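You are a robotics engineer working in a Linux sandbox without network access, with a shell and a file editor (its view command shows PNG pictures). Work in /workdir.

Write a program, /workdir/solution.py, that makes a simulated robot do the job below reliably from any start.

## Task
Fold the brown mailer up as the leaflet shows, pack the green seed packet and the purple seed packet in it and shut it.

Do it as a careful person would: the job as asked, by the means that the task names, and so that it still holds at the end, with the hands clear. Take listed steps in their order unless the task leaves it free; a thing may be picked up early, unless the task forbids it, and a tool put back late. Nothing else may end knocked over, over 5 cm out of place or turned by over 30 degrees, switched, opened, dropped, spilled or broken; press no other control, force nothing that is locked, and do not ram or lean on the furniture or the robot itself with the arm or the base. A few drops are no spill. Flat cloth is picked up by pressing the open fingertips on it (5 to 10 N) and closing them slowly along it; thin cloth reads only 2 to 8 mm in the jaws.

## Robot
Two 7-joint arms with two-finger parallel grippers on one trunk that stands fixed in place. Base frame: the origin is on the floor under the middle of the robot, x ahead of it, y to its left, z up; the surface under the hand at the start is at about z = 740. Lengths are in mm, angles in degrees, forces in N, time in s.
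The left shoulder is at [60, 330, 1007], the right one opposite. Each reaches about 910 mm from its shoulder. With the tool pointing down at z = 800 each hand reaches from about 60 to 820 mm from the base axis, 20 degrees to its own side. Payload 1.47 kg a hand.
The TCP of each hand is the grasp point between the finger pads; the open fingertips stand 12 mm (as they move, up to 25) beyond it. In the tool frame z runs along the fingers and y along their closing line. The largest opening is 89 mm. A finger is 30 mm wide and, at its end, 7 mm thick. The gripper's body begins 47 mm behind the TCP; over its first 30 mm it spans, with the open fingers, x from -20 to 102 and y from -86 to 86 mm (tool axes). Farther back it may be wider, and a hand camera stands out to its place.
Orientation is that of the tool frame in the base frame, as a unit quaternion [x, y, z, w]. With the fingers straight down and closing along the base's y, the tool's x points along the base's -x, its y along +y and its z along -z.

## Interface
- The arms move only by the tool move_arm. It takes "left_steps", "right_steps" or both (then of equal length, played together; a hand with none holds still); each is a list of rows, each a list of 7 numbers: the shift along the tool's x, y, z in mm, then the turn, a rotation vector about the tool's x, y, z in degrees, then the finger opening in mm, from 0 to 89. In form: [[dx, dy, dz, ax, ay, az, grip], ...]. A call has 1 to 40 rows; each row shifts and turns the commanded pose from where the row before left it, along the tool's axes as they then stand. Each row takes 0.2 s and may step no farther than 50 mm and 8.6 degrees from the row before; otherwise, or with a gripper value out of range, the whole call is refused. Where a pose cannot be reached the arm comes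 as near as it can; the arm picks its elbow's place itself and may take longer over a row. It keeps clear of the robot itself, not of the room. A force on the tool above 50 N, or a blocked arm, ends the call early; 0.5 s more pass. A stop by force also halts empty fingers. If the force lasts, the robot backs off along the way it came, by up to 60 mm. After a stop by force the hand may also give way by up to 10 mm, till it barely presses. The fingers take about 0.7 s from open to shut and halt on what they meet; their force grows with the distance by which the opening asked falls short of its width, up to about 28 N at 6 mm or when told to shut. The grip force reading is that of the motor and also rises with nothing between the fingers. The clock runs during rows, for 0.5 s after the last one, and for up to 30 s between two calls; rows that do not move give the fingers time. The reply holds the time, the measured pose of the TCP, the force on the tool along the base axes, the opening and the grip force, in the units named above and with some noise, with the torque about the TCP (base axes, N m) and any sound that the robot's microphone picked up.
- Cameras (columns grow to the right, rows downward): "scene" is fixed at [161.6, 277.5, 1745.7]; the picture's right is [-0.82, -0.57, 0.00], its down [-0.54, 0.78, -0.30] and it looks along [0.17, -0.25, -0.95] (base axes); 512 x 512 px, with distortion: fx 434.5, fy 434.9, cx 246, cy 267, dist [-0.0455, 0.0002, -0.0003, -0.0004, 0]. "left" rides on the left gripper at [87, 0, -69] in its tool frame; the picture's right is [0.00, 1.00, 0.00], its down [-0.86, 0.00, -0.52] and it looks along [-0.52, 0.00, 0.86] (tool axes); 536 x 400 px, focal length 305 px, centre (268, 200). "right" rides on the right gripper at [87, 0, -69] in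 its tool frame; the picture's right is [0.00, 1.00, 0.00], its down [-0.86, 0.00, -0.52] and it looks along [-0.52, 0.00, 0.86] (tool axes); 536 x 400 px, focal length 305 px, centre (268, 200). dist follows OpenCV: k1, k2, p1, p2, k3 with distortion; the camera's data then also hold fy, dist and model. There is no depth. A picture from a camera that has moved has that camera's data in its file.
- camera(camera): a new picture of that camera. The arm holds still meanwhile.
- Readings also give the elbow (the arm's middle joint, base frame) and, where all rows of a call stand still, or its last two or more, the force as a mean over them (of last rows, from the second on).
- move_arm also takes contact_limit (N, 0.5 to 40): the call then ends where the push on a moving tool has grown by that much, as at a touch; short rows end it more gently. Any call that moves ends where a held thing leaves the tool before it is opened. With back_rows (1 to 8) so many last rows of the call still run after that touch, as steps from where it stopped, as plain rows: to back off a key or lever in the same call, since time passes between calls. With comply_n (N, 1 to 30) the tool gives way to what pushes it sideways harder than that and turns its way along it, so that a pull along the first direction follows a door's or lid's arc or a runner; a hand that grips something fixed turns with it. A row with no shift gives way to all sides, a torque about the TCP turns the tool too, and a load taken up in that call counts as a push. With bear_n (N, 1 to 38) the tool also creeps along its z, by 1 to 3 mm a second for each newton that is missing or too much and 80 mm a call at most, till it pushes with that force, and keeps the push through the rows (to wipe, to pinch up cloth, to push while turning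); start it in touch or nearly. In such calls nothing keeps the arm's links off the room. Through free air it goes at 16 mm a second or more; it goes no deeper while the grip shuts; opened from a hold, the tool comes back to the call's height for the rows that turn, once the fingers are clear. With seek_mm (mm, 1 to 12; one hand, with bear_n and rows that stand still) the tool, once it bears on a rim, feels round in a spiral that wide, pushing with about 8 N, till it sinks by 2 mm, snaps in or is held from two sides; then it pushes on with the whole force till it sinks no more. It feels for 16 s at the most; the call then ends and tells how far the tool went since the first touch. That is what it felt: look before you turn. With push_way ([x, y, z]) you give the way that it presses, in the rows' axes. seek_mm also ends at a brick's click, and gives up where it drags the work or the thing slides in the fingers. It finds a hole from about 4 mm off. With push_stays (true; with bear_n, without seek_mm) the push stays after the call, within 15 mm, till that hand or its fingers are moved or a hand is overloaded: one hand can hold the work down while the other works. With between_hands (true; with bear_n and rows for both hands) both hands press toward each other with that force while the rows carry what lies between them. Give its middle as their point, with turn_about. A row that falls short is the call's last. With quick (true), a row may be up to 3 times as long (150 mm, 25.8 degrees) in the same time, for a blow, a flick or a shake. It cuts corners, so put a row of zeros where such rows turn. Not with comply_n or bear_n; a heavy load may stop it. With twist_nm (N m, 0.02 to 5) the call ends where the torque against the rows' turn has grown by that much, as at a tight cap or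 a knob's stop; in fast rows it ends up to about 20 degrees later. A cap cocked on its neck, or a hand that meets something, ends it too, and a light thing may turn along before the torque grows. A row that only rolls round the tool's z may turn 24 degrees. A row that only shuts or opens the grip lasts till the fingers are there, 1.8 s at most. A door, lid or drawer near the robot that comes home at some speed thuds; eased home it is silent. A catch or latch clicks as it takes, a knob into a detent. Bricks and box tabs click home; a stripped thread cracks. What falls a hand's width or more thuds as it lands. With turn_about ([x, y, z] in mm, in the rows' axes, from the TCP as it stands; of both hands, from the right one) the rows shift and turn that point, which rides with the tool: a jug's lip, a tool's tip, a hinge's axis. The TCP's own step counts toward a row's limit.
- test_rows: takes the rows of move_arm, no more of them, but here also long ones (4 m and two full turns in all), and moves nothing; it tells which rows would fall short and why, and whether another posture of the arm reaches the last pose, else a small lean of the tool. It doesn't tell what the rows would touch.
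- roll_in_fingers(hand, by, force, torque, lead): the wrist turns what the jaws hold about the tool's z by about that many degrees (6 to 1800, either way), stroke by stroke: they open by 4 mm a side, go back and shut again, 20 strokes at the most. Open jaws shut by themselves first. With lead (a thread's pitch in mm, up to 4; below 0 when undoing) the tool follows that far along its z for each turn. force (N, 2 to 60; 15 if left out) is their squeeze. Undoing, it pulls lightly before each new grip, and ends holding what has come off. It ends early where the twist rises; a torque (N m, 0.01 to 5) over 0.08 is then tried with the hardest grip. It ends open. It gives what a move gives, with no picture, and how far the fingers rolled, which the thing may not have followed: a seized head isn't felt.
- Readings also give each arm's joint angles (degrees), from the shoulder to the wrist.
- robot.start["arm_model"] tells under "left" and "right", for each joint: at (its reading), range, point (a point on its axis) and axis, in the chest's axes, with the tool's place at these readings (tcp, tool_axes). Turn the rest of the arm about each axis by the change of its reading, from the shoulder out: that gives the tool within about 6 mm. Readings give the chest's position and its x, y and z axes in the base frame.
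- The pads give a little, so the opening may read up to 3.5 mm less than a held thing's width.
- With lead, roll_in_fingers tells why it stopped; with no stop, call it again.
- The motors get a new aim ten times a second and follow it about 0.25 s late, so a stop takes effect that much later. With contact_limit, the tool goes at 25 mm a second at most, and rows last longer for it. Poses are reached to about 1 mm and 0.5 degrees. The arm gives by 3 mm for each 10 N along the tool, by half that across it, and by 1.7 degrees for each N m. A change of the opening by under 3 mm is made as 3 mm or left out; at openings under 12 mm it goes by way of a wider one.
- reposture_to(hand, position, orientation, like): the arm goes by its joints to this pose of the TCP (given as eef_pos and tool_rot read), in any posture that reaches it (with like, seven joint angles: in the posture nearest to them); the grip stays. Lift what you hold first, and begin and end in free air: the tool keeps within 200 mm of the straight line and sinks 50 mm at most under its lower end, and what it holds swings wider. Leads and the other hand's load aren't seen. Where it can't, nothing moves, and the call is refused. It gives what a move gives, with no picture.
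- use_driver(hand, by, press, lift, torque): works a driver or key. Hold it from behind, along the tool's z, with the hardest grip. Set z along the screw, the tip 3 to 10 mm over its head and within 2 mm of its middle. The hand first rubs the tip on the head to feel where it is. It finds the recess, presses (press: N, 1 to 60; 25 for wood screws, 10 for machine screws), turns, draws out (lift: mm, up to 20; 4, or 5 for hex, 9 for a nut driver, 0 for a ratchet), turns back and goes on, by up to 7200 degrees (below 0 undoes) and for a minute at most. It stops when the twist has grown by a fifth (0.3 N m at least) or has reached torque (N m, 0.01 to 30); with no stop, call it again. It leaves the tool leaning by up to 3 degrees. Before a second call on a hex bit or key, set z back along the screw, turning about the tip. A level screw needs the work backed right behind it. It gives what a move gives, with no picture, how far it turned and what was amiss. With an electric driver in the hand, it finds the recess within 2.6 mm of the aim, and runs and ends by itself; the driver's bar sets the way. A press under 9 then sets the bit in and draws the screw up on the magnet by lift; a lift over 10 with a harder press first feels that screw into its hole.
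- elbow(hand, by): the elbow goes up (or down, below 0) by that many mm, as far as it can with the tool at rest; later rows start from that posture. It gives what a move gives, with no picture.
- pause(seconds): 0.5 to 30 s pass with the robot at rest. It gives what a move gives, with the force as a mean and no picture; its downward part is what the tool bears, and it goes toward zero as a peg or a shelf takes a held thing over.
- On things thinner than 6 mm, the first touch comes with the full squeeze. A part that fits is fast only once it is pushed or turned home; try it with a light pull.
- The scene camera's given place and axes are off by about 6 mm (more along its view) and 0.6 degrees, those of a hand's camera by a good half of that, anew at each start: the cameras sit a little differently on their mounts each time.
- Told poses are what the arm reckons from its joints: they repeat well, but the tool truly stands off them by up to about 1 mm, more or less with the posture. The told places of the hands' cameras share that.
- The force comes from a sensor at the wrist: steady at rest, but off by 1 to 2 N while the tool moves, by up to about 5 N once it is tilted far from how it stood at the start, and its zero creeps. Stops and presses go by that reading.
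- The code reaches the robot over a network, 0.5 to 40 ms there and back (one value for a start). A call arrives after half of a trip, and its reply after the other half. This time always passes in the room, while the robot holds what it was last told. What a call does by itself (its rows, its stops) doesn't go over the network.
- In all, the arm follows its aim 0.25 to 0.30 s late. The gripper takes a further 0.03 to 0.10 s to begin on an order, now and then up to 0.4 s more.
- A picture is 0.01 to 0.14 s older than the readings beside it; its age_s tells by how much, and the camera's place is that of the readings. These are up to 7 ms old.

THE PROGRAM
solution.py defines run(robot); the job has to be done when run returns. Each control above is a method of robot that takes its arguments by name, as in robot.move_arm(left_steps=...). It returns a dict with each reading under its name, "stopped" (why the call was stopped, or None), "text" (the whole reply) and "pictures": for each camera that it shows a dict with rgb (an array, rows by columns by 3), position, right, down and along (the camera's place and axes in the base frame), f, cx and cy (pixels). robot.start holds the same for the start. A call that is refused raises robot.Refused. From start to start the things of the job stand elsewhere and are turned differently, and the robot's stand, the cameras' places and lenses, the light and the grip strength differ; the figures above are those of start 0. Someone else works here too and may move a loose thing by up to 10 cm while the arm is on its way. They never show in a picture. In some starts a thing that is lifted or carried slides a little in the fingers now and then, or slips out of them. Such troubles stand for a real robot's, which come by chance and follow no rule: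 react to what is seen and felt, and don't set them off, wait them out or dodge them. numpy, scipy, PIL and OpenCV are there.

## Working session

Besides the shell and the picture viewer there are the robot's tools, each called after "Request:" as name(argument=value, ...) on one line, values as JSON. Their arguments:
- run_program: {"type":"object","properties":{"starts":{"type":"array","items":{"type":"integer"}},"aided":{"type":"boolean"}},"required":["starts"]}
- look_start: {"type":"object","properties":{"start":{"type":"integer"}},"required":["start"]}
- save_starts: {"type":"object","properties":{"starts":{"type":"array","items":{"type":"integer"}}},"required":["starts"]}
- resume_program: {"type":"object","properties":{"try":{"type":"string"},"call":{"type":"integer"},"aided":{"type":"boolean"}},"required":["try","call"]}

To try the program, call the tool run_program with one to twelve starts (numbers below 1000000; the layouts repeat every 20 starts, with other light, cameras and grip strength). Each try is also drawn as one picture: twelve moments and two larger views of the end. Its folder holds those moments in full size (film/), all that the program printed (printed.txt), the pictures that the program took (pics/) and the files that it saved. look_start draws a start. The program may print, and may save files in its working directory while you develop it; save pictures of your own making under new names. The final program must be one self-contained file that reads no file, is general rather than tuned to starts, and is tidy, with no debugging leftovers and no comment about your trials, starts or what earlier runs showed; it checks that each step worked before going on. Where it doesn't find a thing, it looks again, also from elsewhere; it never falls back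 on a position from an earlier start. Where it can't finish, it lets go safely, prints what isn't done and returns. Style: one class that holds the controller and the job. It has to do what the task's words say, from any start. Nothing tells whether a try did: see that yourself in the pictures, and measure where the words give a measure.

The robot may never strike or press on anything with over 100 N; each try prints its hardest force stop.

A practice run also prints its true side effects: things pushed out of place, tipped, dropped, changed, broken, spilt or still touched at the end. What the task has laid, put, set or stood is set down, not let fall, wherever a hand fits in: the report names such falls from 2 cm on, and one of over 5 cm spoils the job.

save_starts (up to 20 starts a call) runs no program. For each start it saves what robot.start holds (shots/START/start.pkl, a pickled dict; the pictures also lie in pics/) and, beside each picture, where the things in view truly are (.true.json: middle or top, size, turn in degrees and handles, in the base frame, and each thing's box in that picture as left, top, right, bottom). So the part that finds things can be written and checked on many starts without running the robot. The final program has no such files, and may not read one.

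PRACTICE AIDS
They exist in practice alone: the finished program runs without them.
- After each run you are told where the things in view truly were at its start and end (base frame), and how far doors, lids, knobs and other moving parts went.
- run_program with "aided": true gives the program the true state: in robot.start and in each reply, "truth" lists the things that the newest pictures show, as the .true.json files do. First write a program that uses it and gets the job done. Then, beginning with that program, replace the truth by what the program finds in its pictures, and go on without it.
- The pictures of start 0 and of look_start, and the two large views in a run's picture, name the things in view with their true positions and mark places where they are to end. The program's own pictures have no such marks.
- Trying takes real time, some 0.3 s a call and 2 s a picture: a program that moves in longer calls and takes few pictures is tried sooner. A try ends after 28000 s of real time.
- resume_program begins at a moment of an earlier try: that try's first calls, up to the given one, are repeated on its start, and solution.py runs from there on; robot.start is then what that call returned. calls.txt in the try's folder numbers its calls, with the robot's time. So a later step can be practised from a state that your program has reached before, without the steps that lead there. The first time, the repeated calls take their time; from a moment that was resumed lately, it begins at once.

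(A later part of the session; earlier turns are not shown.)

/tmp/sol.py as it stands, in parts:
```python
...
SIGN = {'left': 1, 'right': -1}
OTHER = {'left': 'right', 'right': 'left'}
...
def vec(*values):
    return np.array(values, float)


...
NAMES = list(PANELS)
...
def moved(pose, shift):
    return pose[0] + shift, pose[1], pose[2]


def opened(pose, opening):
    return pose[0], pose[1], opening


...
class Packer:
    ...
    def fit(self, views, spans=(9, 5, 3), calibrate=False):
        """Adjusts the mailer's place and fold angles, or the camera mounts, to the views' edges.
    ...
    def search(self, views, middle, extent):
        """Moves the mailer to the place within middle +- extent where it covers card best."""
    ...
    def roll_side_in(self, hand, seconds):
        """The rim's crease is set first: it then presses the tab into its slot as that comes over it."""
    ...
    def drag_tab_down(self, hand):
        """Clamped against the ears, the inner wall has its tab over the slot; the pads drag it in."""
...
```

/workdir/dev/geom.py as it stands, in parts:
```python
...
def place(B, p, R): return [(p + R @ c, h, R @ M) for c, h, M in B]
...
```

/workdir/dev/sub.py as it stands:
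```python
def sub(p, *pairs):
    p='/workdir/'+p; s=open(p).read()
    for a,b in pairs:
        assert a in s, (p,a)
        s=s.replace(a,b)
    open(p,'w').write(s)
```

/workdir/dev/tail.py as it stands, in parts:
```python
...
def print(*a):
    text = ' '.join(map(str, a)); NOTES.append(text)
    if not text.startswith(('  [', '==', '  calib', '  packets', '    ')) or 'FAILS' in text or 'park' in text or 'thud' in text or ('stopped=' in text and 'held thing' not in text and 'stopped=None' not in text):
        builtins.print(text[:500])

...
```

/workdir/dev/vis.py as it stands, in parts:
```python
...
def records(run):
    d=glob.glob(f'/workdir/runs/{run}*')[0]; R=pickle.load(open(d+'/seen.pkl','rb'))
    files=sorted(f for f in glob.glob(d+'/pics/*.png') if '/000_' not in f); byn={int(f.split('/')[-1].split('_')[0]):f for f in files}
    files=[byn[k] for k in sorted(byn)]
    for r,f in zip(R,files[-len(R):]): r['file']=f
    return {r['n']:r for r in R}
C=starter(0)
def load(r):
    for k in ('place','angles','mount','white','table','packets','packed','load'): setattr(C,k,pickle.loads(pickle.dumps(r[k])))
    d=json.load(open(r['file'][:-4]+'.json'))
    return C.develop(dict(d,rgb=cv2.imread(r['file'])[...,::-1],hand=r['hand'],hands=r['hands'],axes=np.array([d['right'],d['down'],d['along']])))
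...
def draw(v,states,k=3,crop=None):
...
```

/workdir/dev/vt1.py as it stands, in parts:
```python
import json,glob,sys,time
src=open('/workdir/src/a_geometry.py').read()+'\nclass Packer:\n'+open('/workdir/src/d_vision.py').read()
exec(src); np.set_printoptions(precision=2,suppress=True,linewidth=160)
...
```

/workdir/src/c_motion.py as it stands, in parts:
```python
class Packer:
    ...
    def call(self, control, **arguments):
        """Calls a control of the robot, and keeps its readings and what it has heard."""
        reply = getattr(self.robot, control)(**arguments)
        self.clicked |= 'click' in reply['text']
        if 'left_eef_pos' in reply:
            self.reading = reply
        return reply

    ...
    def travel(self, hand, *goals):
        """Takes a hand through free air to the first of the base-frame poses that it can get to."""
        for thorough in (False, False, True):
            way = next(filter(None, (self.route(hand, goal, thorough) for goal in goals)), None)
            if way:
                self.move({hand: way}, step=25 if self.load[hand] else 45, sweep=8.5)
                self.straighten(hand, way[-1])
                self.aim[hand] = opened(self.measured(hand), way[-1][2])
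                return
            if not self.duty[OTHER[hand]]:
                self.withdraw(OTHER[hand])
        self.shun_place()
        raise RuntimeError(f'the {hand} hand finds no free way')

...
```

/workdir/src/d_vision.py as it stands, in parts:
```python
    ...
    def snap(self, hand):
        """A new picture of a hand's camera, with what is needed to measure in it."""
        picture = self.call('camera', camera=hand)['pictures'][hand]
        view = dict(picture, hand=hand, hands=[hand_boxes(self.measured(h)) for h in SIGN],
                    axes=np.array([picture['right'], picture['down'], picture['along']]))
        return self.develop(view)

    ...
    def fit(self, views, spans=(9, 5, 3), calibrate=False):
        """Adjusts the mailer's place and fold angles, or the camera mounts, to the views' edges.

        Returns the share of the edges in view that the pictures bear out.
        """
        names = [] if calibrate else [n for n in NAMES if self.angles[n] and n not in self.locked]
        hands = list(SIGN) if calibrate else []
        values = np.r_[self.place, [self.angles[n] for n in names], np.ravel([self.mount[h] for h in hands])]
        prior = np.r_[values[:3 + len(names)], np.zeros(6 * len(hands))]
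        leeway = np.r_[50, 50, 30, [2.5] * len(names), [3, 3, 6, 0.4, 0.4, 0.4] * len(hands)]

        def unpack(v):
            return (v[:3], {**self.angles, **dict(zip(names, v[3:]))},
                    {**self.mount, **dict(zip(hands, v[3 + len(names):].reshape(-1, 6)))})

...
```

```bash
cd /workdir; python - <<'E'
exec(open('/workdir/dev/sub.py').read())
sub('src/d_vision.py', ("""        names = [] if calibrate else [n for n in NAMES if self.angles[n] and n not in self.locked]
""", """        bent = [n for n in NAMES if self.angles[n] or (n == 'lid' and self.angles['back wall'])]
        names = [] if calibrate else [n for n in bent if n not in self.locked]
"""))
E
python dev/lockb.py 059_start105 059_start103 059_start115 056_start106 056_start120 | grep -v "^   6[0-9][0-9] F"; sed -n '1,/== 9/p' runs/059_start105/notes.txt | cut -c1-170
```

```text
   486 False [-1.6  1.8 -0.2] [1.5 0.4 0.1]
   538 True [-4.7 -0.4  0.3] [2.5 0.3 0.7] lid=-2/-1 left wing=88/nan
   562 True [-8.4 -3.7 -0.7] [-1.  -3.9 -0.2] lid=-2/-1 right wing=90/88
   573 True [-7.8 -3.5 -0.3] [-0.7 -3.6 -0. ] lid=-38/-39 flap=65/66
   581 True [-8.2  2.3 -0.2] [-0.5 -3.5 -0.2] lid=32/30 flap=61/66
   601 True [-8.6  1.6 -0.4] [-1.1 -3.8 -0.5] lid=53/50 flap=32/41
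   604 True [-7.4 -2.8 -0.4] [-0.7 -3.9 -0.4] lid=50/50
   607 True [-6.9 -3.7 -0.5] [-0.6 -4.  -0.3] flap=0/41 right wing=84/88
   630 True [-2.5 -2.4 -0.6] [ 0.8 -3.5 -0.6] lid=30/39 right wing=92/90
   644 True [-8.5  3.7 -0.6] [ 0.2 -3.3 -0.6] lid=43/43
   647 True [-7.1 -4.  -0.7] [ 0.1 -3.9 -0.7] flap=46/53 right wing=120/90
059_start105 rms [ 5.3 44.6 12. ] max [  8.7 133.5  35.9] rms [ 2.6 44.6 12. ] max [  6.9 133.5  35.9]
   679 True [0.3 0.9 0.4] [-0.4  1.1  0.2] lid=-2/-1 right wing=95/nan
   703 True [-1.2 -1.1  0.8] [-0.8 -1.2  0.7] lid=-2/-1 left wing=96/97
   714 True [-0.4 -0.4 -0.1] [-0.6 -0.7 -0. ] lid=-38/-41 flap=67/67
   722 True [-0.  -0.7 -0.2] [-1.6 -0.5 -0.2] lid=29/27 flap=65/66
   742 True [-0.6 -0.4  0.1] [-1.5 -0.4  0.1] lid=86/92 flap=86/88
059_start103 rms [0.7 1.  0.3] max [1.2 2.5 0.8] rms [0.7 1.1 0.5] max [1.6 2.3 0.7]
   719 True [ 0.2 -2.7  0.6] [ 0.8 -2.6  0.5] lid=-2/-1 left wing=92/nan
   743 True [1.7 1.7 0.2] [1.9 1.9 0.3] lid=-2/-1 right wing=95/96
   754 True [ 1.3  1.2 -0.4] [ 1.7  1.3 -0.4] lid=-37/-41 flap=65/67
   762 True [ 1.   1.7 -0.1] [-0.5  1.4 -0. ] lid=30/28 flap=69/66
   783 True [ 0.9  2.  -0.5] [ 0.1  2.  -0.6] lid=85/92 flap=90/88
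059_start115 rms [1.1 1.7 0.5] max [1.7 2.7 1.1] rms [1.2 2.  0.7] max [2.  2.6 1.4]
   519 True [ 1.  -1.2  0.4] [ 1.  -1.2  0.3] lid=-2/-1 right wing=94/nan
   544 True [-0.1 -0.4  0.3] [-0.1 -0.5  0.5] lid=-2/-1 left wing=94/95
   555 True [ 1.1 -0.9  0.9] [ 0.9 -1.1  1.1] lid=-36/-41 flap=63/67
   563 True [ 0.2 -0.7 -0.3] [-1.6 -0.5 -0.3] lid=29/27 flap=65/66
   585 True [-0.1 -0.1  0.1] [-1.  -0.2 -0. ] lid=87/92 flap=90/88
056_start106 rms [0.6 0.7 0.4] max [1.1 1.2 0.9] rms [0.8 0.8 0.4] max [1.6 1.2 1.1]
   566 True [ 1.6 -1.6  0.6] [ 2.3 -1.5  0.7] lid=-2/-1 left wing=92/nan
   590 True [-0.2 -0.7 -0.2] [-0.4 -0.8 -0. ] lid=-1/-1 right wing=94/95
   601 True [ 0.6 -1.  -0.6] [ 0.5 -0.9 -0.6] lid=-37/-41 flap=65/66
   609 True [ 0.4 -0.7  0.7] [-1.  -0.9  0.8] lid=28/26 flap=68/66
   629 True [ 0.3 -1.7  0.3] [-0.7 -1.8  0.4] lid=86/91 flap=86/88
056_start120 rms [1.1 1.3 0.5] max [2.5 2.7 0.8] rms [1.1 1.2 0.5] max [2.3 2.5 0.8]
== 0 find the mailer call 0 t=0 cpu=0
  calibrated table 740.0 [-3.8 -0.5 -4.9  0.1  0.1 -0.3] [-1.6  3.3 -1.5  0.1  0.2 -0.3] q=0.82 at [427.  211.4  31.8] err [ 2.   0.4 -0.2] 
  packets {'green': array([438. , -38. ,  42.5]), 'purple': array([562.2, -71.2,  18.9])} white {'left': array([0.9, 0.9, 0.9]), 'right': array([0.9, 0.9, 0.9])}
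== 1 fold the front wall up call 31 t=44 cpu=2
  [31] bring [427.  211.4  31.8] -> [430. 220.  20.] by ['left', 'right']
  [34] l sees q=0.64 at [428.7 211.2  32.4] err [3.7 0.2 0.4] 
  [65] l sees q=0.98 at [428.6 218.9  24.2] err [0.6 0.9 0.2] 
  [68] l sees q=0.85 at [430.6 216.7  23.6] err [ 2.6 -1.3 -0.4] 
  [77] r sees q=0.83 at [430.8 216.7  24.3] err [ 1.8 -1.3  0.3] 
  [102] r sees q=0.75 at [438.  216.9  24.5] err [ 4.  -4.1 -0.5] FW=86/88
== 2 fold the back wall up call 107 t=154 cpu=4
  [112] l sees q=0.96 at [433.6 221.3  24.5] err [ 1.6  1.3 -0.5] FW=88/88 BW=0/-0
  [112] bring [433.6 221.3  24.5] -> [430. 250.   0.] by ['left']
  [115] l sees q=0.57 at [429.4 216.2  26. ] err [-2.6 -3.8  1. ] LFE=-6/-13 FW=94/88
  [118] l sees q=0.84 at [432.8 219.9  24.6] err [ 0.8 -0.1 -0.4] 
  [131] r sees q=0.80 at [432.1 249.7  -0.3] err [ 1.1 -4.3 -0.3] 
  [134] r sees q=0.73 at [433.2 249.1  -0.1] err [ 2.2 -4.9 -0.1] 
  [161] r sees q=0.69 at [432.9 248.2  -0.6] err [ 2.9 -4.8 -0.6] BW=35/32
  [180] l sees q=0.87 at [430.8 254.8  -0.5] err [ 0.8  1.8 -0.5] 
  [192] l sees q=0.89 at [431.5 254.5  -0.1] err [ 1.5  1.5 -0.1] BW=87/86
  [208] let_go<fold_back: stopped=stopped in row 3 (right hand): the held thing left the tool; the commanded pose is now the measured one  
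== 3 turn the first two ears in call 210 t=306 cpu=7
  [213] r sees q=0.70 at [434.7 249.1  -0.8] err [ 1.7 -3.9 -0.8] RFE=-16/-16
  [228] r sees q=0.67 at [432.8 249.6  -0.5] err [ 0.8 -3.4 -0.5] RFE=93/91 RBE=92/91
== 4 turn the other two ears in call 229 t=361 cpu=9
  [243] l sees q=0.83 at [435.3 255.3  -0.6] err [1.3 1.3 0.4] LFE=-13/-13
  [258] l sees q=0.93 at [436.2 254.4  -0.2] err [ 2.2  0.4 -0.2] LFE=94/94 LBE=92/94
== 5 fold the first side call 259 t=425 cpu=11
  [259] bring [436.2 254.4  -0.2] -> [490. 250.  40.] by ['right']
  [270] l sees q=0.91 at [491.5 249.6  39.7] err [ 2.5  1.6 -0.3] 
  [273] l sees q=0.91 at [491.3 250.   39.8] err [ 2.3  2.  -0.2] 
  [276] l sees q=0.93 at [491.2 250.2  39.8] err [ 2.2  2.2 -0.2] LFE=94/94 LBE=94/94
  [292] l sees q=0.84 at [491.1 249.   39.9] err [ 1.1  1.  -0.1] 
  [316] drag_tab_down<fold_side: stopped=None heard: click 
  [326] l sees q=0.92 at [492.1 249.6  40.1] err [1.1 1.6 0.1] 
  [338] l sees q=0.91 at [491.6 250.1  40.1] err [1.6 2.1 0.1] 
== 6 fold the second side call 339 t=568 cpu=16
  [339] bring [491.6 250.1  40.1] -> [415. 235. -10.] by ['right']
  [349] l sees q=0.90 at [413.3 236.6 -10.1] err [ 1.3  0.6 -0.1] 
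  [362] r sees q=0.74 at [416.3 232.1 -10.3] err [ 1.3 -3.9 -0.3] 
  [365] r sees q=0.72 at [417.2 232.1 -10.3] err [ 2.2 -3.9 -0.3] RFE=93/91 RBE=92/91
  [378] r sees q=0.90 at [417.  233.8 -10.6] err [ 2.  -3.2 -0.6] 
  [403] drag_tab_down<fold_side: stopped=None heard: click 
  [411] r sees q=0.86 at [417.1 232.8 -10.5] err [ 2.1 -3.2 -0.5] 
  [424] r sees q=0.85 at [416.5 233.3 -10. ] err [ 1.5 -2.7 -0. ] 
== 7 pack the green packet call 425 t=716 cpu=22
  [433] l sees q=0.91 at [416.4 236.6 -10.4] err [ 1.4  0.6 -0.4] 
  [441] in hand [-8.3  5.4] [(439.0, -36.0, 749.0, 42.0, 0), (561.0, -67.0, 749.0, 200.0, 0)]
  [443] l sees q=0.91 at [416.4 236.4 -10.4] err [ 1.4  0.4 -0.4] 
  [448] in hand [ 1. -1.] [(389.0, 75.0, 777.0, 169.0, 0), (561.0, -67.0, 749.0, 200.0, 0)]
  [451] r sees q=0.79 at [413.2 237.4 -10.7] err [-1.8  1.4 -0.7] FW=86/90
  [452] in hand [ 0.6 -1.2] [(416.0, 235.0, 831.0, 169.0, 0), (561.0, -67.0, 749.0, 200.0, 0)]
  [460] r sees q=0.71 at [418.9 234.3 -12.9] err [-1.1 -2.7  0.1] RW=84/90
== 8 pack the purple packet call 463 t=774 cpu=23
  [468] l sees q=0.93 at [421.7 237.5 -12.8] err [1.7 0.5 0.2] 
  [476] in hand [-7.7  6.2] [(426.0, 235.0, 752.0, 169.0, 0), (562.0, -70.0, 749.0, 199.0, 0)]
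  [478] l sees q=0.91 at [421.5 237.4 -12.9] err [1.5 0.4 0.1] 
  [483] in hand [-0.7  3.8] [(426.0, 235.0, 752.0, 169.0, 0), (385.0, 77.0, 777.0, -13.0, 0)]
  [486] r sees q=0.79 at [418.4 238.8 -13.1] err [-1.6  1.8 -0.1] 
  [487] in hand [-1.2  2.5] [(426.0, 235.0, 752.0, 169.0, 0), (417.0, 238.0, 831.0, -13.0, 1)]
  [495] r sees q=0.75 at [420.3 234.6 -13.1] err [ 0.3 -2.4 -0.1] RW=84/90
== 9 fold the first wing call 498 t=828 cpu=25
```

```bash
cd /workdir; cat > /tmp/cal.py <<'E'
import sys; RUNS=sys.argv[1:]; __name__='x'
exec(open('/workdir/dev/vis.py').read())
for run in RUNS:
    R=records(run); ns=sorted(R)[:8]; rs=[R[n] for n in ns]; white=R[sorted(R)[8]]['white']
    for r in rs: r['white']=white
    views=[load(r) for r in rs]; C.mount={h:np.zeros(6) for h in SIGN}; true=next(r['truth']['place'] for r in rs if r['truth']['place'] is not None)
    C.search(views[:4:2], vec(450, 50, 0), (280, 460, 180))
    print(run, true, 'pre', round(C.fit(views[:4:2],(14,12,9,6,4),calibrate=True),2))
    for k in range(3):
        q=C.fit(views,(12,9,6,4,3),calibrate=True); print('  ',round(q,2),(C.place-true).round(1),C.mount['left'].round(2),C.mount['right'].round(2))
    p=C.place.copy()
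    for v in views:
        C.place=p.copy(); q=C.fit([v],(6,4,3)); print('     ',v['hand'],round(q,2),(C.place-true).round(1),round(v['f'],1),v.get('dist'),v['age_s'])
E
python /tmp/cal.py 059_start105 059_start115
```

```text
059_start105 [425. 211.  32.] pre 0.98
   0.82 [ 2.   0.4 -0.2] [-3.8 -0.5 -4.9  0.1  0.1 -0.3] [-1.7  3.2 -1.5  0.1  0.2 -0.3]
   0.82 [ 2.   0.4 -0.2] [-3.9 -0.5 -4.9  0.1  0.1 -0.3] [-1.6  3.2 -1.5  0.1  0.2 -0.3]
   0.82 [ 2.   0.4 -0.2] [-3.8 -0.5 -4.9  0.1  0.1 -0.3] [-1.6  3.2 -1.5  0.1  0.2 -0.3]
      right 0.86 [ 3.5 -3.4  0.2] 305.0 None 0.134
      right 0.86 [ 3.9 -3.4  0.1] 305.0 None 0.13
      left 1.0 [ 2.3  0.4 -0.2] 305.0 None 0.127
      left 0.99 [ 1.5  0.5 -0.2] 305.0 None 0.113
      left 1.0 [ 1.9  0.8 -0.1] 305.0 None 0.116
      left 0.98 [ 2.2  0.6 -0.2] 305.0 None 0.119
      right 0.48 [ 4.2 -2.8 -0.3] 305.0 None 0.109
      right 0.83 [ 1.4 -0.2 -0.2] 305.0 None 0.133
059_start115 [470.  44.  61.] pre 0.98
   0.96 [ 0.4  0.6 -0.1] [ -5.2  -4.3 -10.8   0.2   0.1  -0.3] [ 1.9  0.7 -6.5  0.3 -0.6 -0.2]
   0.96 [ 0.4  0.6 -0.1] [ -5.2  -4.3 -10.9   0.2   0.1  -0.3] [ 1.9  0.7 -6.5  0.3 -0.6 -0.2]
   0.96 [ 0.4  0.6 -0.1] [ -5.2  -4.3 -10.8   0.2   0.1  -0.3] [ 1.9  0.7 -6.5  0.3 -0.6 -0.2]
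      right 0.98 [ 0.5  0.3 -0.1] 305.0 None 0.049
      right 0.97 [ 0.4  0.5 -0.1] 305.0 None 0.031
      left 0.97 [ 0.2  0.8 -0.1] 305.0 None 0.032
      left 0.96 [ 0.3  0.9 -0.1] 305.0 None 0.025
      left 0.98 [ 0.6 -0.3 -0. ] 305.0 None 0.039
      left 0.98 [ 0.2 -0.2 -0.1] 305.0 None 0.016
      right 0.98 [ 0.4  1.9 -0.1] 305.0 None 0.03
      right 0.99 [ 0.7  1.  -0.1] 305.0 None 0.049
```

```bash
cd /workdir; cat >> /tmp/cal.py <<'E'
    print('each view alone, true place fixed as prior')
    for v,r in zip(views,rs):
        C.place=true.copy(); m=dict(C.mount); q=C.fit([v],(12,9,6,4,3),calibrate=True); print('     ',r['n'],v['hand'],round(q,2),(C.place-true).round(1),C.mount[v['hand']].round(2),np.round(v['position']),np.round(v['right'],2)); C.mount=m
    ims=[draw(v,[((true,C.angles),(0,255,0))],1.5) for v in (views[0],views[6],views[7])]
    cv2.imwrite('/tmp/m.png',np.hstack(ims[1:]))
E
python /tmp/cal.py 059_start105 | tail -9; sed -n 18,32p runs/059_start105/calls.txt; head -16 runs/059_start105/log.txt | cut -c1-170
```

```text
each view alone, true place fixed as prior
      6 right 0.97 [-1.5 -6.3  0.1] [ 0.   0.  -5.6  0.1 -0.1 -0. ] [ 440. -150. 1190.] [ 0. -1.  0.]
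      8 right 0.98 [-1.  -6.5  0. ] [ 0.   0.  -6.   0.1 -0.1 -0. ] [ 440. -150. 1189.] [ 0. -1.  0.]
      11 left 1.0 [3.9 4.6 0.1] [-0.  -0.  -6.2 -0.   0.1  0. ] [ 440.  270. 1190.] [ 0. -1. -0.]
      13 left 1.0 [3.1 4.6 0.1] [-0.  -0.  -6.2 -0.   0.1 -0. ] [ 440.  271. 1190.] [ 0. -1.  0.]
      18 left 0.99 [4.9 0.5 0.3] [-0.  -0.  -4.5  0.1 -0.1 -0. ] [ 479.  245. 1070.] [-1.  -0.1 -0. ]
      21 left 0.97 [1.1 3.4 0.2] [-0.  -0.  -4.5 -0.1 -0.1  0. ] [ 479.  245. 1070.] [ 0.8 -0.5 -0. ]
      27 right 0.96 [-1.7 -1.2 -0. ] [ 0.   0.  -6.4  0.1  0.1  0. ] [ 390.  122. 1069.] [-0.3 -1.   0. ]
      30 right 0.99 [ 2.4 -2.3  0. ] [ 0.   0.  -5.8 -0.1 -0.3  0. ] [ 391.  121. 1070.] [0.8 0.6 0. ]
18 24.5 s camera
19 24.6 s test_rows
20 29.2 s move_arm
21 29.2 s camera
22 29.4 s test_rows
23 32.2 s move_arm
24 32.3 s test_rows
25 36.9 s move_arm
26 38.3 s reposture_to
27 38.3 s camera
28 38.4 s test_rows
29 43.0 s move_arm
30 43.0 s camera
31 44.5 s pause
32 45.3 s test_rows
1 3s straighten<survey<<lambda> l [ 330.2  419.8 1070.1] w88.8 F[0.  0.  0.6] | r [ 460.   -49.  1015.2] w88.8 F[-0.3 -0.1  0. ]  
2 6s straighten<survey<<lambda> l [ 330.2  419.7 1069.9] w88.8 F[0.3 0.  0.2] | r [ 329.9 -420.  1069.9] w88.8 F[-0.5 -0.4  0.2]  
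4 9s travel<overview<survey<<lambda> l [ 330.2  419.8 1069.9] w88.8 F[ 0.1 -0.2  0. ] | r [ 401.  -149.9 1086. ] w88.8 F[ 0.1 -0.5  0.4]  
5 11s straighten<travel<overview<survey<<lambda> l [ 330.2  419.7 1069.9] w88.8 F[ 0.2 -0.1  0. ] | r [ 401.4 -150.  1085.9] w88.8 F[-0.8  0.   0.6]  
7 13s set_grip<overview<survey<<lambda> l [ 330.2  419.8 1069.9] w88.8 F[ 0.2 -0.1 -0.1] | r [ 401.2 -149.9 1085.7] w0.0 F[-0.5 -0.2  0.7]  
10 15s travel<overview<survey<<lambda> l [ 401.   270.1 1086. ] w88.8 F[ 0.3  0.2 -0.2] | r [ 401.1 -149.8 1085.7] w0.0 F[-0.5  0.   0.8]  
12 17s set_grip<overview<survey<<lambda> l [ 401.1  270.3 1086. ] w0.0 F[0.1 0.1 0. ] | r [ 401.2 -149.8 1085.7] w0.0 F[-0.5 -0.1  0.8]  
15 21s withdraw<survey<<lambda> l [ 400.9  270.2 1086.1] w0.0 F[ 0.2  0.  -0.1] | r [ 329.  -420.  1069.7] w0.0 F[-0.1 -0.1  0.1]  
17 24s travel<survey<<lambda> l [473.8 281.8 965.8] w0.0 F[0.4 0.2 0. ] | r [ 329.  -419.8 1069.9] w0.0 F[-0.4  0.2  0. ]  
20 29s travel<survey<<lambda> l [459.4 212.1 966.2] w0.0 F[0.  0.2 0.2] | r [ 329.  -419.8 1069.9] w0.0 F[-0.5  0.2 -0.4]  
23 32s withdraw<survey<<lambda> l [ 329.7  419.7 1069.5] w0.0 F[0.2 0.1 0. ] | r [ 329.1 -419.7 1069.9] w0.0 F[-0.3 -0.1  0.1]  
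25 37s travel<survey<<lambda> l [ 329.3  419.7 1069.7] w0.0 F[0.5 0.4 0.3] | r [353.1 134.  966.3] w0.0 F[-0.8 -0.5  0.8]  
26 38s straighten<travel<survey<<lambda> l [ 329.3  419.7 1069.7] w0.0 F[0.2 0.4 0.2] | r [352.5 133.1 965.4] w0.0 F[-0.5 -0.1  0.3]  
29 43s travel<survey<<lambda> l [ 329.4  419.8 1069.6] w0.0 F[0.3 0.4 0.1] | r [412.   90.1 966. ] w0.0 F[ 0.  -0.1 -0.3]  
31 44s <module><_run_code<_run_module_as_main l [ 329.3  419.7 1069.6] w0.0 F[0.2 0.3 0.3] | r [412.4  89.9 966.5] w0.0 F[-0.4  0.1  0. ]  
33 48s travel<hover<hold<bring l [370.4 299.  822.1] w0.0 F[0.  0.2 0.4] | r [412.4  89.8 966.5] w0.0 F[-0.2  0.1  0. ]  
```

View /tmp/m.png

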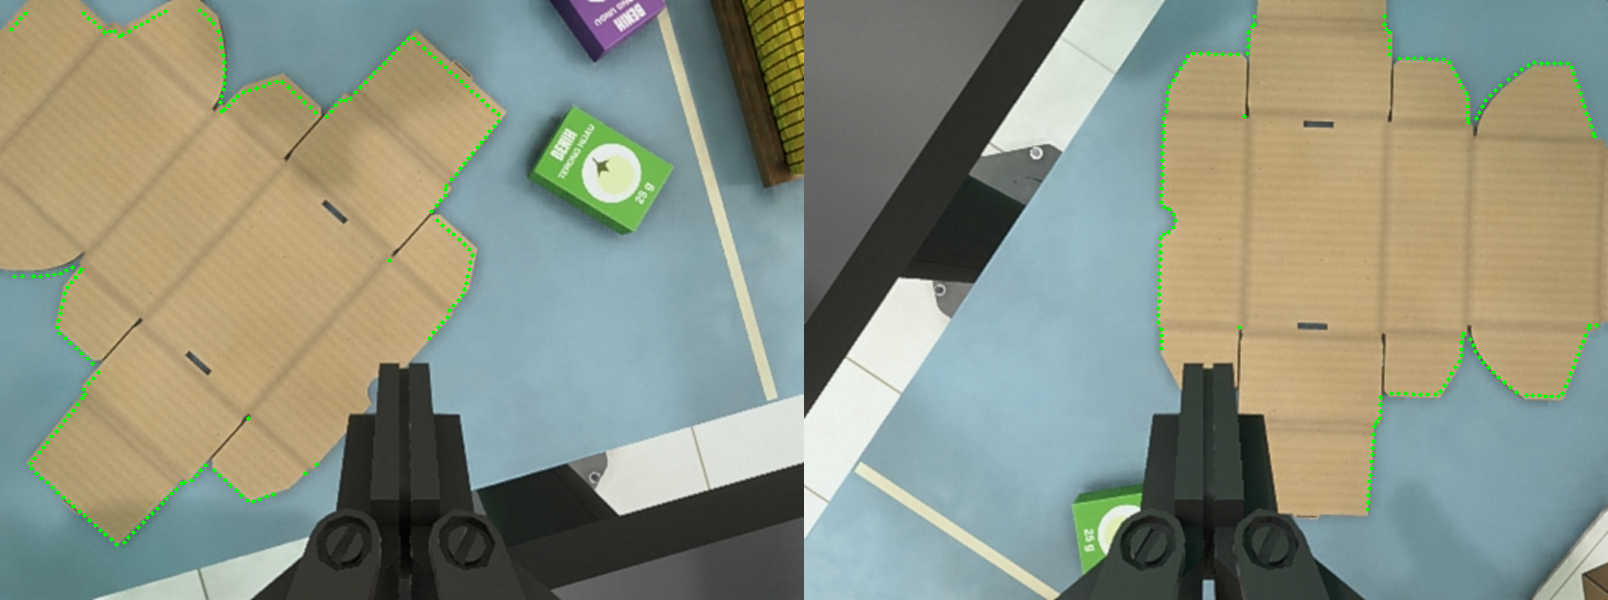

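```bash
cd /workdir; cat > /tmp/cal2.py <<'E'
import sys; RUNS=sys.argv[1:]; __name__='x'
exec(open('/workdir/dev/vis.py').read())
for run in RUNS:
    R=records(run); ns=sorted(R)[:8]; rs=[R[n] for n in ns]; white=R[sorted(R)[8]]['white']
    for r in rs: r['white']=white
    views=[load(r) for r in rs]; true=next(r['truth']['place'] for r in rs if r['truth']['place'] is not None)
    for drop in ((),(0,1),(6,),(7,),(2,3),(4,),(5,)):
        C.mount={h:vec(0,0,-6,0,0,0) for h in SIGN}; C.place=true.copy(); vs=[v for i,v in enumerate(views) if i not in drop]
        q=C.fit(vs,(14,12,12,9,9,6,4,3),calibrate=True); print(drop,round(q,2),(C.place-true).round(1),C.mount['left'].round(2),C.mount['right'].round(2))
E
python /tmp/cal2.py 059_start105; grep -h calibrated runs/05[3-9]*/notes.txt | cut -c1-150; python - <<'E'
import json,glob
for r in ['059_start105','059_start103','059_start101','059_start108','059_start110','059_start115','056_start106','056_start112','056_start120']:
    a=[json.load(open(f))['age_s'] for f in sorted(glob.glob(f'/workdir/runs/{r}/pics/*.json')) if '000_' not in f]; print(r,min(a),max(a))
E
```

```text
() 0.82 [ 2.   0.4 -0.2] [-3.9 -0.5 -4.9  0.1  0.1 -0.3] [-1.6  3.2 -1.5  0.1  0.2 -0.3]
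(0, 1) 0.87 [ 2.1  0.5 -0.1] [-3.6 -0.2 -4.9  0.1  0.1 -0.2] [-1.3  3.1 -1.4  0.1  0.1 -0.1]
(6,) 0.89 [2.2 0.3 0.1] [-3.4 -0.2 -4.9  0.1  0.  -0.1] [-3.6  5.6  0.3  0.4  0.5 -0.2]
(7,) 0.98 [ 2.2  0.8 -0.2] [-3.8 -0.6 -5.   0.1  0.1 -0.3] [ 0.9  2.9 -7.9  0.1  0.5 -0.2]
(2, 3) 0.75 [ 2.   0.3 -0.2] [-2.4 -0.8 -4.4  0.1 -0.1 -0.4] [-1.7  3.2 -1.5  0.1  0.2 -0.3]
(4,) 0.92 [ 0.9 -2.6 -0.1] [-0.6 -7.  -6.3 -0.5 -0.6 -0.3] [-0.5  1.5 -5.2  0.   0.1 -0.2]
(5,) 0.89 [ 1.  -2.4 -0.2] [-3.9  5.  -5.3  0.8 -0.2 -0.5] [-0.5  1.8 -5.   0.1  0.1 -0.2]
  calibrated table 740.0 [ 3.3 -1.5 -7.4  0.3 -0.4  0. ] [-3.9  2.8 -5.4 -0.4  0.3 -0. ] q=0.90 at [305.3 152.3  -1. ] err [ 1.3  0.3 -0. ] 
  calibrated table 740.0 [-1.4  2.6 -6.4  0.4 -0.1 -0.4] [-2.6  3.1 -1.3  0.3  0.1 -0.1] q=0.96 at [308.8 130.4  11.5] err [ 0.8  0.4 -0.5] 
  calibrated table 740.0 [ 0.6 -3.8 -3.9  0.1 -0.3 -0.3] [ 4.3  1.6 -9.8  0.2 -0.3  0.1] q=0.98 at [485.9 198.7 -30.4] err [-0.1 -0.3 -0.4] 
  calibrated table 740.0 [ 2.6  1.2 -2.2  0.1 -0.4 -0.4] [-2.2  0.6  4.1  0.3 -0.  -0.4] q=0.90 at [439.7 146.7  59.9] err [ 0.7 -0.3 -0.1] 
  calibrated table 740.0 [-0.6 -0.2 -7.3  0.4 -0.2 -0.2] [-3.   1.6 -6.3  0.   0.1 -0.1] q=0.97 at [355.2 114.6 -20.4] err [ 1.2 -0.4 -0.4] 
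  calibrated table 740.0 [-0.4 -3.9 -3.8  0.  -0.2 -0.3] [ 4.3  1.6 -9.5  0.2 -0.3  0. ] q=0.97 at [486.1 198.6 -30.4] err [ 0.1 -0.4 -0.4] 
  calibrated table 740.0 [ -5.5  -4.2 -10.8   0.2   0.2  -0.3] [ 1.9  1.  -6.4  0.3 -0.6 -0.2] q=0.93 at [470.5  44.5  60.9] err [ 0.5  0.5 -0.1] 
  calibrated table 740.0 [ 1.  -2.7 -2.9 -0.1 -0.2 -0.2] [-2.1  1.7  0.  -0.1  0.5  0.4] q=0.95 at [304.5 152.   -0.8] err [ 0.5 -0.   0.2] 
  calibrated table 740.0 [-0.7 -3.9 -0.4 -0.2 -0.  -0.4] [-0.5 -0.2  6.8  0.1  0.   0.1] q=0.97 at [348.9  58.3 -10.8] err [ 0.9 -0.7  0.2] 
  calibrated table 740.0 [ 2.4  0.4 -5.3 -0.4 -0.2 -0. ] [ 0.4  3.2  0.8 -0.1 -0.1  0.5] q=0.98 at [352.3  25.5  36. ] err [ 0.3  0.5 -0. ] 
  calibrated table 740.0 [-3.8 -0.5 -4.9  0.1  0.1 -0.3] [-1.6  3.3 -1.5  0.1  0.2 -0.3] q=0.82 at [427.  211.4  31.8] err [ 2.   0.4 -0.2] 
  calibrated table 740.0 [ 1.4  2.   3.6  0.  -0.3 -0.3] [ 4.3  4.9 -9.5  0.  -0.1 -0. ] q=0.95 at [432.1 211.4   6.7] err [ 1.1 -0.6 -0.3] 
  calibrated table 740.0 [ -5.2  -4.3 -10.9   0.2   0.1  -0.3] [ 2.   0.7 -6.5  0.3 -0.6 -0.2] q=0.96 at [470.4  44.6  60.9] err [ 0.4  0.6 -0.1] 
059_start105 0.103 0.139
059_start103 0.017 0.051
059_start101 0.024 0.053
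059_start108 0.022 0.055
059_start110 0.024 0.056
059_start115 0.016 0.05
056_start106 0.022 0.057
056_start112 0.02 0.054
056_start120 0.1 0.135
```

```bash
cd /workdir; python - <<'E'
exec(open('/workdir/dev/sub.py').read())
sub('src/d_vision.py', ("""        \"\"\"A new picture of a hand's camera, with what is needed to measure in it.\"\"\"
""", """        \"\"\"A picture of a hand's camera, once the arm has settled, with what is needed to measure in it.\"\"\"
        self.call('pause', seconds=0.5)
"""))
sub('src/c_motion.py', ("step=25 if self.load[hand] else 45, sweep=8.5)", "step=25 if self.load[hand] else 45, sweep=8.5, rest=1)"))
E
cat > dev/x3.py <<'E'
def exp(c, hand='right'):
    s, holder = SIGN[hand], OTHER[hand]
    c.duty = {hand: None, holder: 'pinch'}; c.aim[holder] = opened(moved(c.aim[holder], -2.5 * Z), 0)
    c.angles.update({'right wall': 52, 'right rim': 53})
    c.roll_side_in(hand, 10)
    c.drag_tab_down(hand)
    print('clicked', c.clicked)
E
python dev/mk3.py 059_start108 470 x3 "peek=['roll_side_in','drag_tab_down']"
```

```text
(no output)
```

Request:
resume_program(try="059_start108", call=470, aided=true)

```text
start 108: the program ran to its end; ended at 859 s after 59 calls; force stops 0; side effects: seed box front is still touched; picture: runs/064_start108/film.png
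truly, at the start (base frame, mm): brown mailer middle [431.0, 212.0, 741.0], turned -83.0 degrees; seed packet middle [424.0, -56.0, 749.0], turned -110.0 degrees; brown mailer inside top [435.0, 212.0, 743.0], turned -83.0 degrees; seed packet middle [561.0, -26.0, 749.0], turned -49.0 degrees; drive brush middle [486.0, -173.0, 769.0], turned -90.0 degrees; short brush middle [470.0, -241.0, 769.0], turned -90.0 degrees; roller rest middle [470.0, -206.0, 747.0], turned -90.0 degrees; brown mailer right inner wall middle [452.0, 37.0, 741.0], turned to -0.0 degrees (shut 90.0, open 0.0); divider middle [445.0, 511.0, 789.0], turned 0.0 degrees; brown mailer right wall top middle [448.0, 70.0, 741.0], turned to -0.0 degrees (shut 90.0, open 0.0); brown mailer left back ear middle [497.0, 317.0, 741.0], turned to 0.0 degrees (shut 90.0, open 0.0); brown mailer left wall top middle [414.0, 354.0, 741.0], turned to -0.0 degrees (shut 90.0, open 0.0); brown mailer left inner wall middle [410.0, 386.0, 741.0], turned to -0.0 degrees (shut 90.0, open 0.0); brown mailer left outer wall middle [418.0, 320.0, 741.0], turned to -0.0 degrees (shut 90.0, open 0.0); brown mailer left lid wing middle [576.0, 319.0, 741.0], turned to 0.0 degrees (shut 90.0, open 0.0); brown mailer right outer wall middle [444.0, 103.0, 741.0], turned to -0.0 degrees (shut 90.0, open 0.0)
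truly, at the end (base frame, mm): brown mailer middle [387.0, 145.0, 742.0], turned -100.0 degrees; seed packet middle [424.0, -56.0, 749.0], turned -110.0 degrees; brown mailer inside top [391.0, 144.0, 743.0], turned -100.0 degrees; seed packet middle [561.0, -26.0, 749.0], turned -49.0 degrees; brown mailer front wall middle [338.0, 153.0, 772.0], turned to 89.7 degrees (shut 90.0, open 0.0); brown mailer left wall top middle [400.0, 219.0, 802.0], turned to 92.8 degrees (shut 90.0, open 0.0); brown mailer left inner wall middle [399.0, 215.0, 773.0], turned to 86.6 degrees (shut 90.0, open 0.0); brown mailer left outer wall middle [401.0, 222.0, 772.0], turned to 89.5 degrees (shut 90.0, open 0.0); brown mailer left back ear middle [428.0, 214.0, 771.0], turned to 89.4 degrees (shut 90.0, open 0.0); brown mailer back wall middle [435.0, 136.0, 772.0], turned to 89.4 degrees (shut 90.0, open 0.0); brown mailer tuck flap middle [435.0, 136.0, 924.0], turned to 0.1 degrees (shut 90.0, open 0.0); brown mailer left lid wing middle [451.0, 224.0, 850.0], turned to 1.0 degrees (shut 90.0, open 0.0); brown mailer lid middle [435.0, 136.0, 850.0], turned to 0.8 degrees (shut 90.0, open 0.0); brown mailer right front ear middle [346.0, 75.0, 771.0], turned to 89.4 degrees (shut 90.0, open 0.0); brown mailer right inner wall middle [374.0, 74.0, 774.0], turned to 96.7 degrees (shut 90.0, open 0.0); brown mailer right wall top middle [373.0, 70.0, 803.0], turned to 82.5 degrees (shut 90.0, open 0.0)
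truly, parts that move: brown mailer right inner wall turns from 90 (shut) to 0 (open) degrees: -0 at the start, -0 to 110.3 on the way, 96.7 at the end; brown mailer right wall top turns from 90 (shut) to 0 (open) degrees: -0 at the start, -0 to 98.7 on the way, 82.5 at the end; brown mailer left back ear turns from 90 (shut) to 0 (open) degrees: 0 at the start, 0 to 89.4 on the way, 89.4 at the end; brown mailer left wall top turns from 90 (shut) to 0 (open) degrees: -0 at the start, -0 to 92.9 on the way, 92.8 at the end; brown mailer left inner wall turns from 90 (shut) to 0 (open) degrees: -0 at the start, -0 to 86.6 on the way, 86.6 at the end; brown mailer left outer wall turns from 90 (shut) to 0 (open) degrees: -0 at the start, -0 to 89.5 on the way, 89.5 at the end; brown mailer left lid wing turns from 90 (shut) to 0 (open) degrees: 0 at the start, 0 to 1.2 on the way, 1 at the end; brown mailer right outer wall turns from 90 (shut) to 0 (open) degrees: -0 at the start, -0 to 90.9 on the way, 89.6 at the end
== 6 exp call 470 t=0 cpu=0
    474 r tip[ -16.6 -177.4   65.1] w79.7 F[0.3 0.6 0.4] BW=89 FW=90 L=1 LR=93 LW=90 LWi=1 RBE=90 RFE=90 RIW=44 RR=58 RW=52 at=(387, 144, -10, 0)
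    476 r tip[-16.3 -58.1  58.4] w48.0 F[-0.1 -1.  -0.6] LIW=86 RW=87 at=(387, 145, -10, 0)
    478 r tip[-16.1 -62.4  60.8] w39.1 F[ 0.2 -0.8 -0.3] RBE=91 RWi=1
    480 r tip[-16.  -66.1  60.1] w31.6 F[ 0.  -0.8 -0.4] LBE=89
    482 r tip[-16.3 -66.4  57.6] w28.8 F[-0.  -0.5  0. ] RIW=45 RR=60
    484 r tip[-16.4 -65.8  55.8] w28.8 F[-0.5 -0.8  0.6] RIW=47 RR=64 RW=88
    486 r tip[-16.3 -65.2  53.5] w28.8 F[-0.4 -0.9  1.1] RIW=49 RR=67
    488 r tip[-16.1 -65.4  50.3] w28.8 F[ 0.1 -0.5  1. ] RIW=51 RR=71
    491 r tip[-16.2 -63.1  50.6] w34.7 F[-0.2 -1.   0.4] RIW=50 RR=68 RW=87
    493 r tip[-16.2 -60.4  48.8] w40.0 F[-0.2 -0.4  0.7] RR=67
    495 r tip[-16.3 -60.1  43.8] w40.0 F[-0.3 -1.   0.5] RIW=53 RR=71
    497 r tip[-16.4 -60.5  36.3] w40.0 F[ 0.5 -0.5  0.7] RIW=59 RR=76 RW=88
    499 r tip[-16.6 -63.9  29.4] w37.2 F[-0.8 -0.2  0.8] RIW=64 RR=82
    501 r tip[-16.6 -68.2  22.2] w27.6 F[ 0.  -0.2  0.2] RFE=91 RIW=70 RR=91 RW=90
    503 r tip[-16.7 -70.3  22.4] w22.3 F[-0.2  1.6  2.5] RIW=84 RR=83
    505 r tip[-16.6 -71.2  22.3] w17.1 F[-0.   2.8  5. ] RIW=97 RR=74
    507 r tip[-16.5 -74.   22.1] w10.5 F[-0.5 -2.1  4.5] RBE=90 RFE=90 RIW=110 RR=70
    509 r tip[-16.2 -73.2  22. ] w9.3 F[-0.1 -1.4  8.5]
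    511 r tip[-16.2 -73.2  22. ] w9.3 F[-1.4 -3.6 14.7]
    513 r tip[-16.2 -73.1  21.8] w9.3 F[-3.7 -5.3 19.9] RIW=109 RR=71
    515 r tip[-16.1 -73.2  21.6] w9.3 F[-2.9 -5.5 23.3] RIW=108 RR=72
  [516] drag_tab_down<exp: stopped=None heard: click 
    517 r tip[-16.  -72.9  20.5] w9.6 F[-4.1 -7.2 27.1] RIW=100 RR=81
    519 r tip[-16.  -72.9  18.4] w9.6 F[-3.2 -7.  28.1] RIW=98 RR=82
    521 r tip[-16.7 -73.1  18.4] w9.3 F[ 1.3 -2.9  0. ]
    523 r tip[-16.4 -72.5  19. ] w25.1 F[-0.2 -0.   0.1] RBE=89 RFE=89 RIW=97
    525 r tip[-16.8 -73.3  85.1] w25.1 F[-0.2 -0.4 -0.1] LIW=87
  [529] r sees q=0.89 at [387.7 143.2 -10.3] err [ 0.7 -1.8 -0.3] RR=90/82
clicked True
GAVE UP
```

```bash
cd /workdir; cat dev/dryall.sh; bash dev/dryall.sh 2>&1 | tail -30
```

```text
export OMP_NUM_THREADS=1 OPENBLAS_NUM_THREADS=1; cd /workdir
A=""; B=""; i=0; for s in ${@:-0 1 2 3 4 5 6 7 8 9 10 11 12 13 14 15 16 17 18 19}; do if [ $((i%2)) = 0 ]; then A="$A $s"; else B="$B $s"; fi; i=$((i+1)); done
python dev/dry3.py $A > /tmp/a.txt 2>&1 & python dev/dry3.py $B > /tmp/b.txt 2>&1; wait; cat /tmp/a.txt /tmp/b.txt | sed 's/\. / /g; s/\.\]/]/g; s/  */ /g; s/<<module>//g' | tr -d "'" | cut -c1-330
--- 0 [304 152 -1] IK right 1 3 [ 37.8 58.2 0 22.7 15.9 111.8 142.1] [call, move, travel, travel]
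 [325 145 0]lr front:r [385 190 -10]r back:r ears:l [400 190 0]r ears:r [400 205 -10]l side:r [400 205 -40]l side:l pack:r pack:r [430 100 10]l lid:r wing:l lid:r {gap: (3, call<lift_edge<lift_edge)} t=768 cpu=39
--- 2 [457 101 26] [460 130 10]lr front:r back:l ears:r ears:l [460 130 -10]r side:r [520 40 30]l side:l [550 40 50]r pack:r pack:r [550 40 10]r lid:l wing:r lid:l {gap: (3, call<lift_edge<lift_edge)} t=757 cpu=31
--- 4 [373 126 12] IK right 1 9 [ 57.7 23.7 0 126.2 -31.5 6.2 -141.6] [call, move, stand_side_up, fold_side]
 front:r back:l [400 145 10]l ears:r [400 145 0]l ears:l [400 145 -10]r side:r [415 175 -40]l side:l pack:r pack:r [430 100 10]l lid:r wing:l lid:r {gap: (3, call<lift_edge<lift_edge)} t=747 cpu=36
--- 6 [354 115 -20] [355 100 -20]lr front:r [355 100 0]l back:l [370 100 0]l ears:r [400 100 0]l ears:l [385 100 -10]r side:r [460 -35 20]l side:l [460 10 -20]r pack:r pack:r [460 -35 -10]r lid:l wing:r lid:l {gap: (3, call<lift_edge<lift_edge), obst: (-13, call<set_grip<pick)} t=793 cpu=31
--- 8 [431 212 7] front:r [415 205 10]l back:l ears:r ears:l [385 205 0]r side:r [415 205 -40]l side:l pack:r pack:r [430 100 10]l lid:r wing:l lid:r {gap: (3, call<lift_edge<lift_edge)} t=735 cpu=31
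--- 10 [436 16 -13] front:r [400 25 0]l back:l ears:r [415 25 0]l ears:l [460 40 -20]r side:r [460 -35 20]l side:l [460 10 -20]r pack:r pack:r [460 -35 -10]r lid:l wing:r lid:l {gap: (3, call<lift_edge<lift_edge)} t=748 cpu=33
--- 12 [486 199 -30] [460 220 10]lr front:r [460 205 0]l back:l ears:r ears:l [430 220 -10]r side:r [535 40 30]l side:l [550 40 50]r pack:r pack:r [550 40 10]r lid:l wing:r lid:l {gap: (3, call<lift_edge<lift_edge), obst: (-34, call<set_grip<pick)} t=779 cpu=32
--- 14 [407 93 -28] [400 100 -10]lr front:r [400 100 0]l back:l ears:r ears:l [385 100 -10]r side:r [460 -35 20]l side:l [460 10 -20]r pack:r pack:r [460 -35 -10]r lid:l wing:r lid:l {gap: (3, call<lift_edge<lift_edge), obst: (-35, call<pick<pack)} t=768 cpu=37
--- 16 [494 169 -3] [475 175 10]lr front:r [460 175 0]l back:l ears:r ears:l [460 175 -10]r side:r [520 40 30]l side:l [550 70 10]r pack:r pack:r lid:l wing:r lid:l {gap: (3, call<lift_edge<lift_edge), obst: (-34, call<set_grip<pick)} t=769 cpu=37
--- 18 [428 153 -24] [430 160 0]lr front:r back:l ears:r ears:l [430 160 -10]r side:r [520 40 30]l side:l [550 40 50]r pack:r pack:r [550 40 10]r lid:l wing:r lid:l {gap: (3, call<lift_edge<lift_edge)} t=763 cpu=39
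--- 1 [348 59 -11] front:r [355 55 0]l back:l [355 70 0]l ears:r [385 55 -10]l ears:l PARK[ 435 -174 238]->[ 320.6 -273.8 12.2] [505 55 -20]l side:r [505 -35 20]l side:l [505 -5 -20]r pack:r pack:r [475 -35 -10]r lid:l wing:r lid:l {gap: (3, call<lift_edge<lift_edge), obst: (-28, call<set_grip<set_down)} t=782 cpu=44
--- 3 [352 25 36] [355 25 20]lr front:l [355 25 10]r back:r [415 25 0]r ears:l ears:r [550 70 -20]l side:r [550 -35 20]l side:l [550 25 -10]r pack:r pack:r [505 25 0]l lid:r wing:l lid:r {gap: (3, call<lift_edge<lift_edge), obst: (-35, call<pick<pack)} t=774 cpu=29
--- 5 [425 211 32] [430 235 20]lr front:r [400 235 0]l back:l ears:r ears:l [400 235 -10]r side:r [430 235 -40]l side:l pack:r pack:r [430 100 10]l lid:r wing:l lid:r {gap: (3, call<lift_edge<lift_edge)} t=766 cpu=37
--- 7 [341 143 2] IK right 1 3 [ 37.8 58.2 0 22.7 15.9 111.8 142.1] [call, move, travel, travel]
 front:r [385 190 -10]r back:r ears:l [400 220 0]r ears:r [400 220 -10]l side:r [400 220 -40]l side:l pack:r pack:r [430 100 10]l lid:r wing:l lid:r {gap: (3, call<lift_edge<lift_edge)} t=740 cpu=32
--- 9 [308 130 12] IK right 1 9 [ 57.7 23.7 0 126.2 -31.6 6.2 -141.6] [call, move, stand_side_up, fold_side]
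 [325 130 10]lr front:r [340 130 0]r back:l [370 85 -10]l ears:r [400 100 0]l ears:l [400 115 -10]r side:r [415 175 -40]l side:l pack:r pack:r [430 100 10]l lid:r wing:l lid:r {gap: (3, call<lift_edge<lift_edge), obst: (-84, call<pick<pack)} t=794 cpu=31
--- 11 [420 81 -29] [415 85 -10]lr front:r [400 85 0]l back:l ears:r [400 100 0]l ears:l [385 100 -10]r side:r [460 -35 20]l side:l [460 10 -20]r pack:r pack:r [460 -35 -10]r lid:l wing:r lid:l {gap: (3, call<lift_edge<lift_edge)} t=783 cpu=37
--- 13 [366 72 10] [370 70 0]lr front:r back:l [385 70 0]l ears:r [415 55 0]l ears:l [550 70 -20]r side:r [550 -35 20]l side:l [550 25 -10]r pack:r pack:r [505 25 0]l lid:r wing:l lid:r {gap: (3, call<lift_edge<lift_edge), obst: (-13, call<set_grip<pick)} t=788 cpu=31
--- 15 [470 44 61] [385 40 20]lr front:l [415 40 10]r back:l [430 70 0]l ears:r [445 55 0]l ears:l [550 70 -20]r side:r [ 460 -170 10]l side:l [ 505 -140 -40]l pack:r pack:r [ 535 -110 -10]r lid:r wing:l lid:r {gap: (3, call<lift_edge<lift_edge), obst: (-24, call<stand_side_up<fold_side)} t=822 cpu=32
--- 17 [439 147 60] [460 175 10]lr front:r PARK[397 -29 76]->[ 373.5 -220.6 -105 ] [445 160 10]l back:l ears:r [445 145 10]l ears:l [445 145 -10]r side:r [520 40 30]l side:l [550 40 50]r pack:r pack:r [550 40 10]r lid:l wing:r lid:l {gap: (3, call<lift_edge<lift_edge), obst: (-28, call<set_grip<set_down)} t=803 cpu=37
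--- 19 [499 180 42] [475 205 20]lr front:r [460 205 0]l back:l ears:r ears:l [445 190 -10]r side:r [460 190 -40]l side:l pack:r pack:r [430 100 10]l lid:r wing:l lid:r {gap: (3, call<lift_edge<lift_edge)} t=756 cpu=44
```

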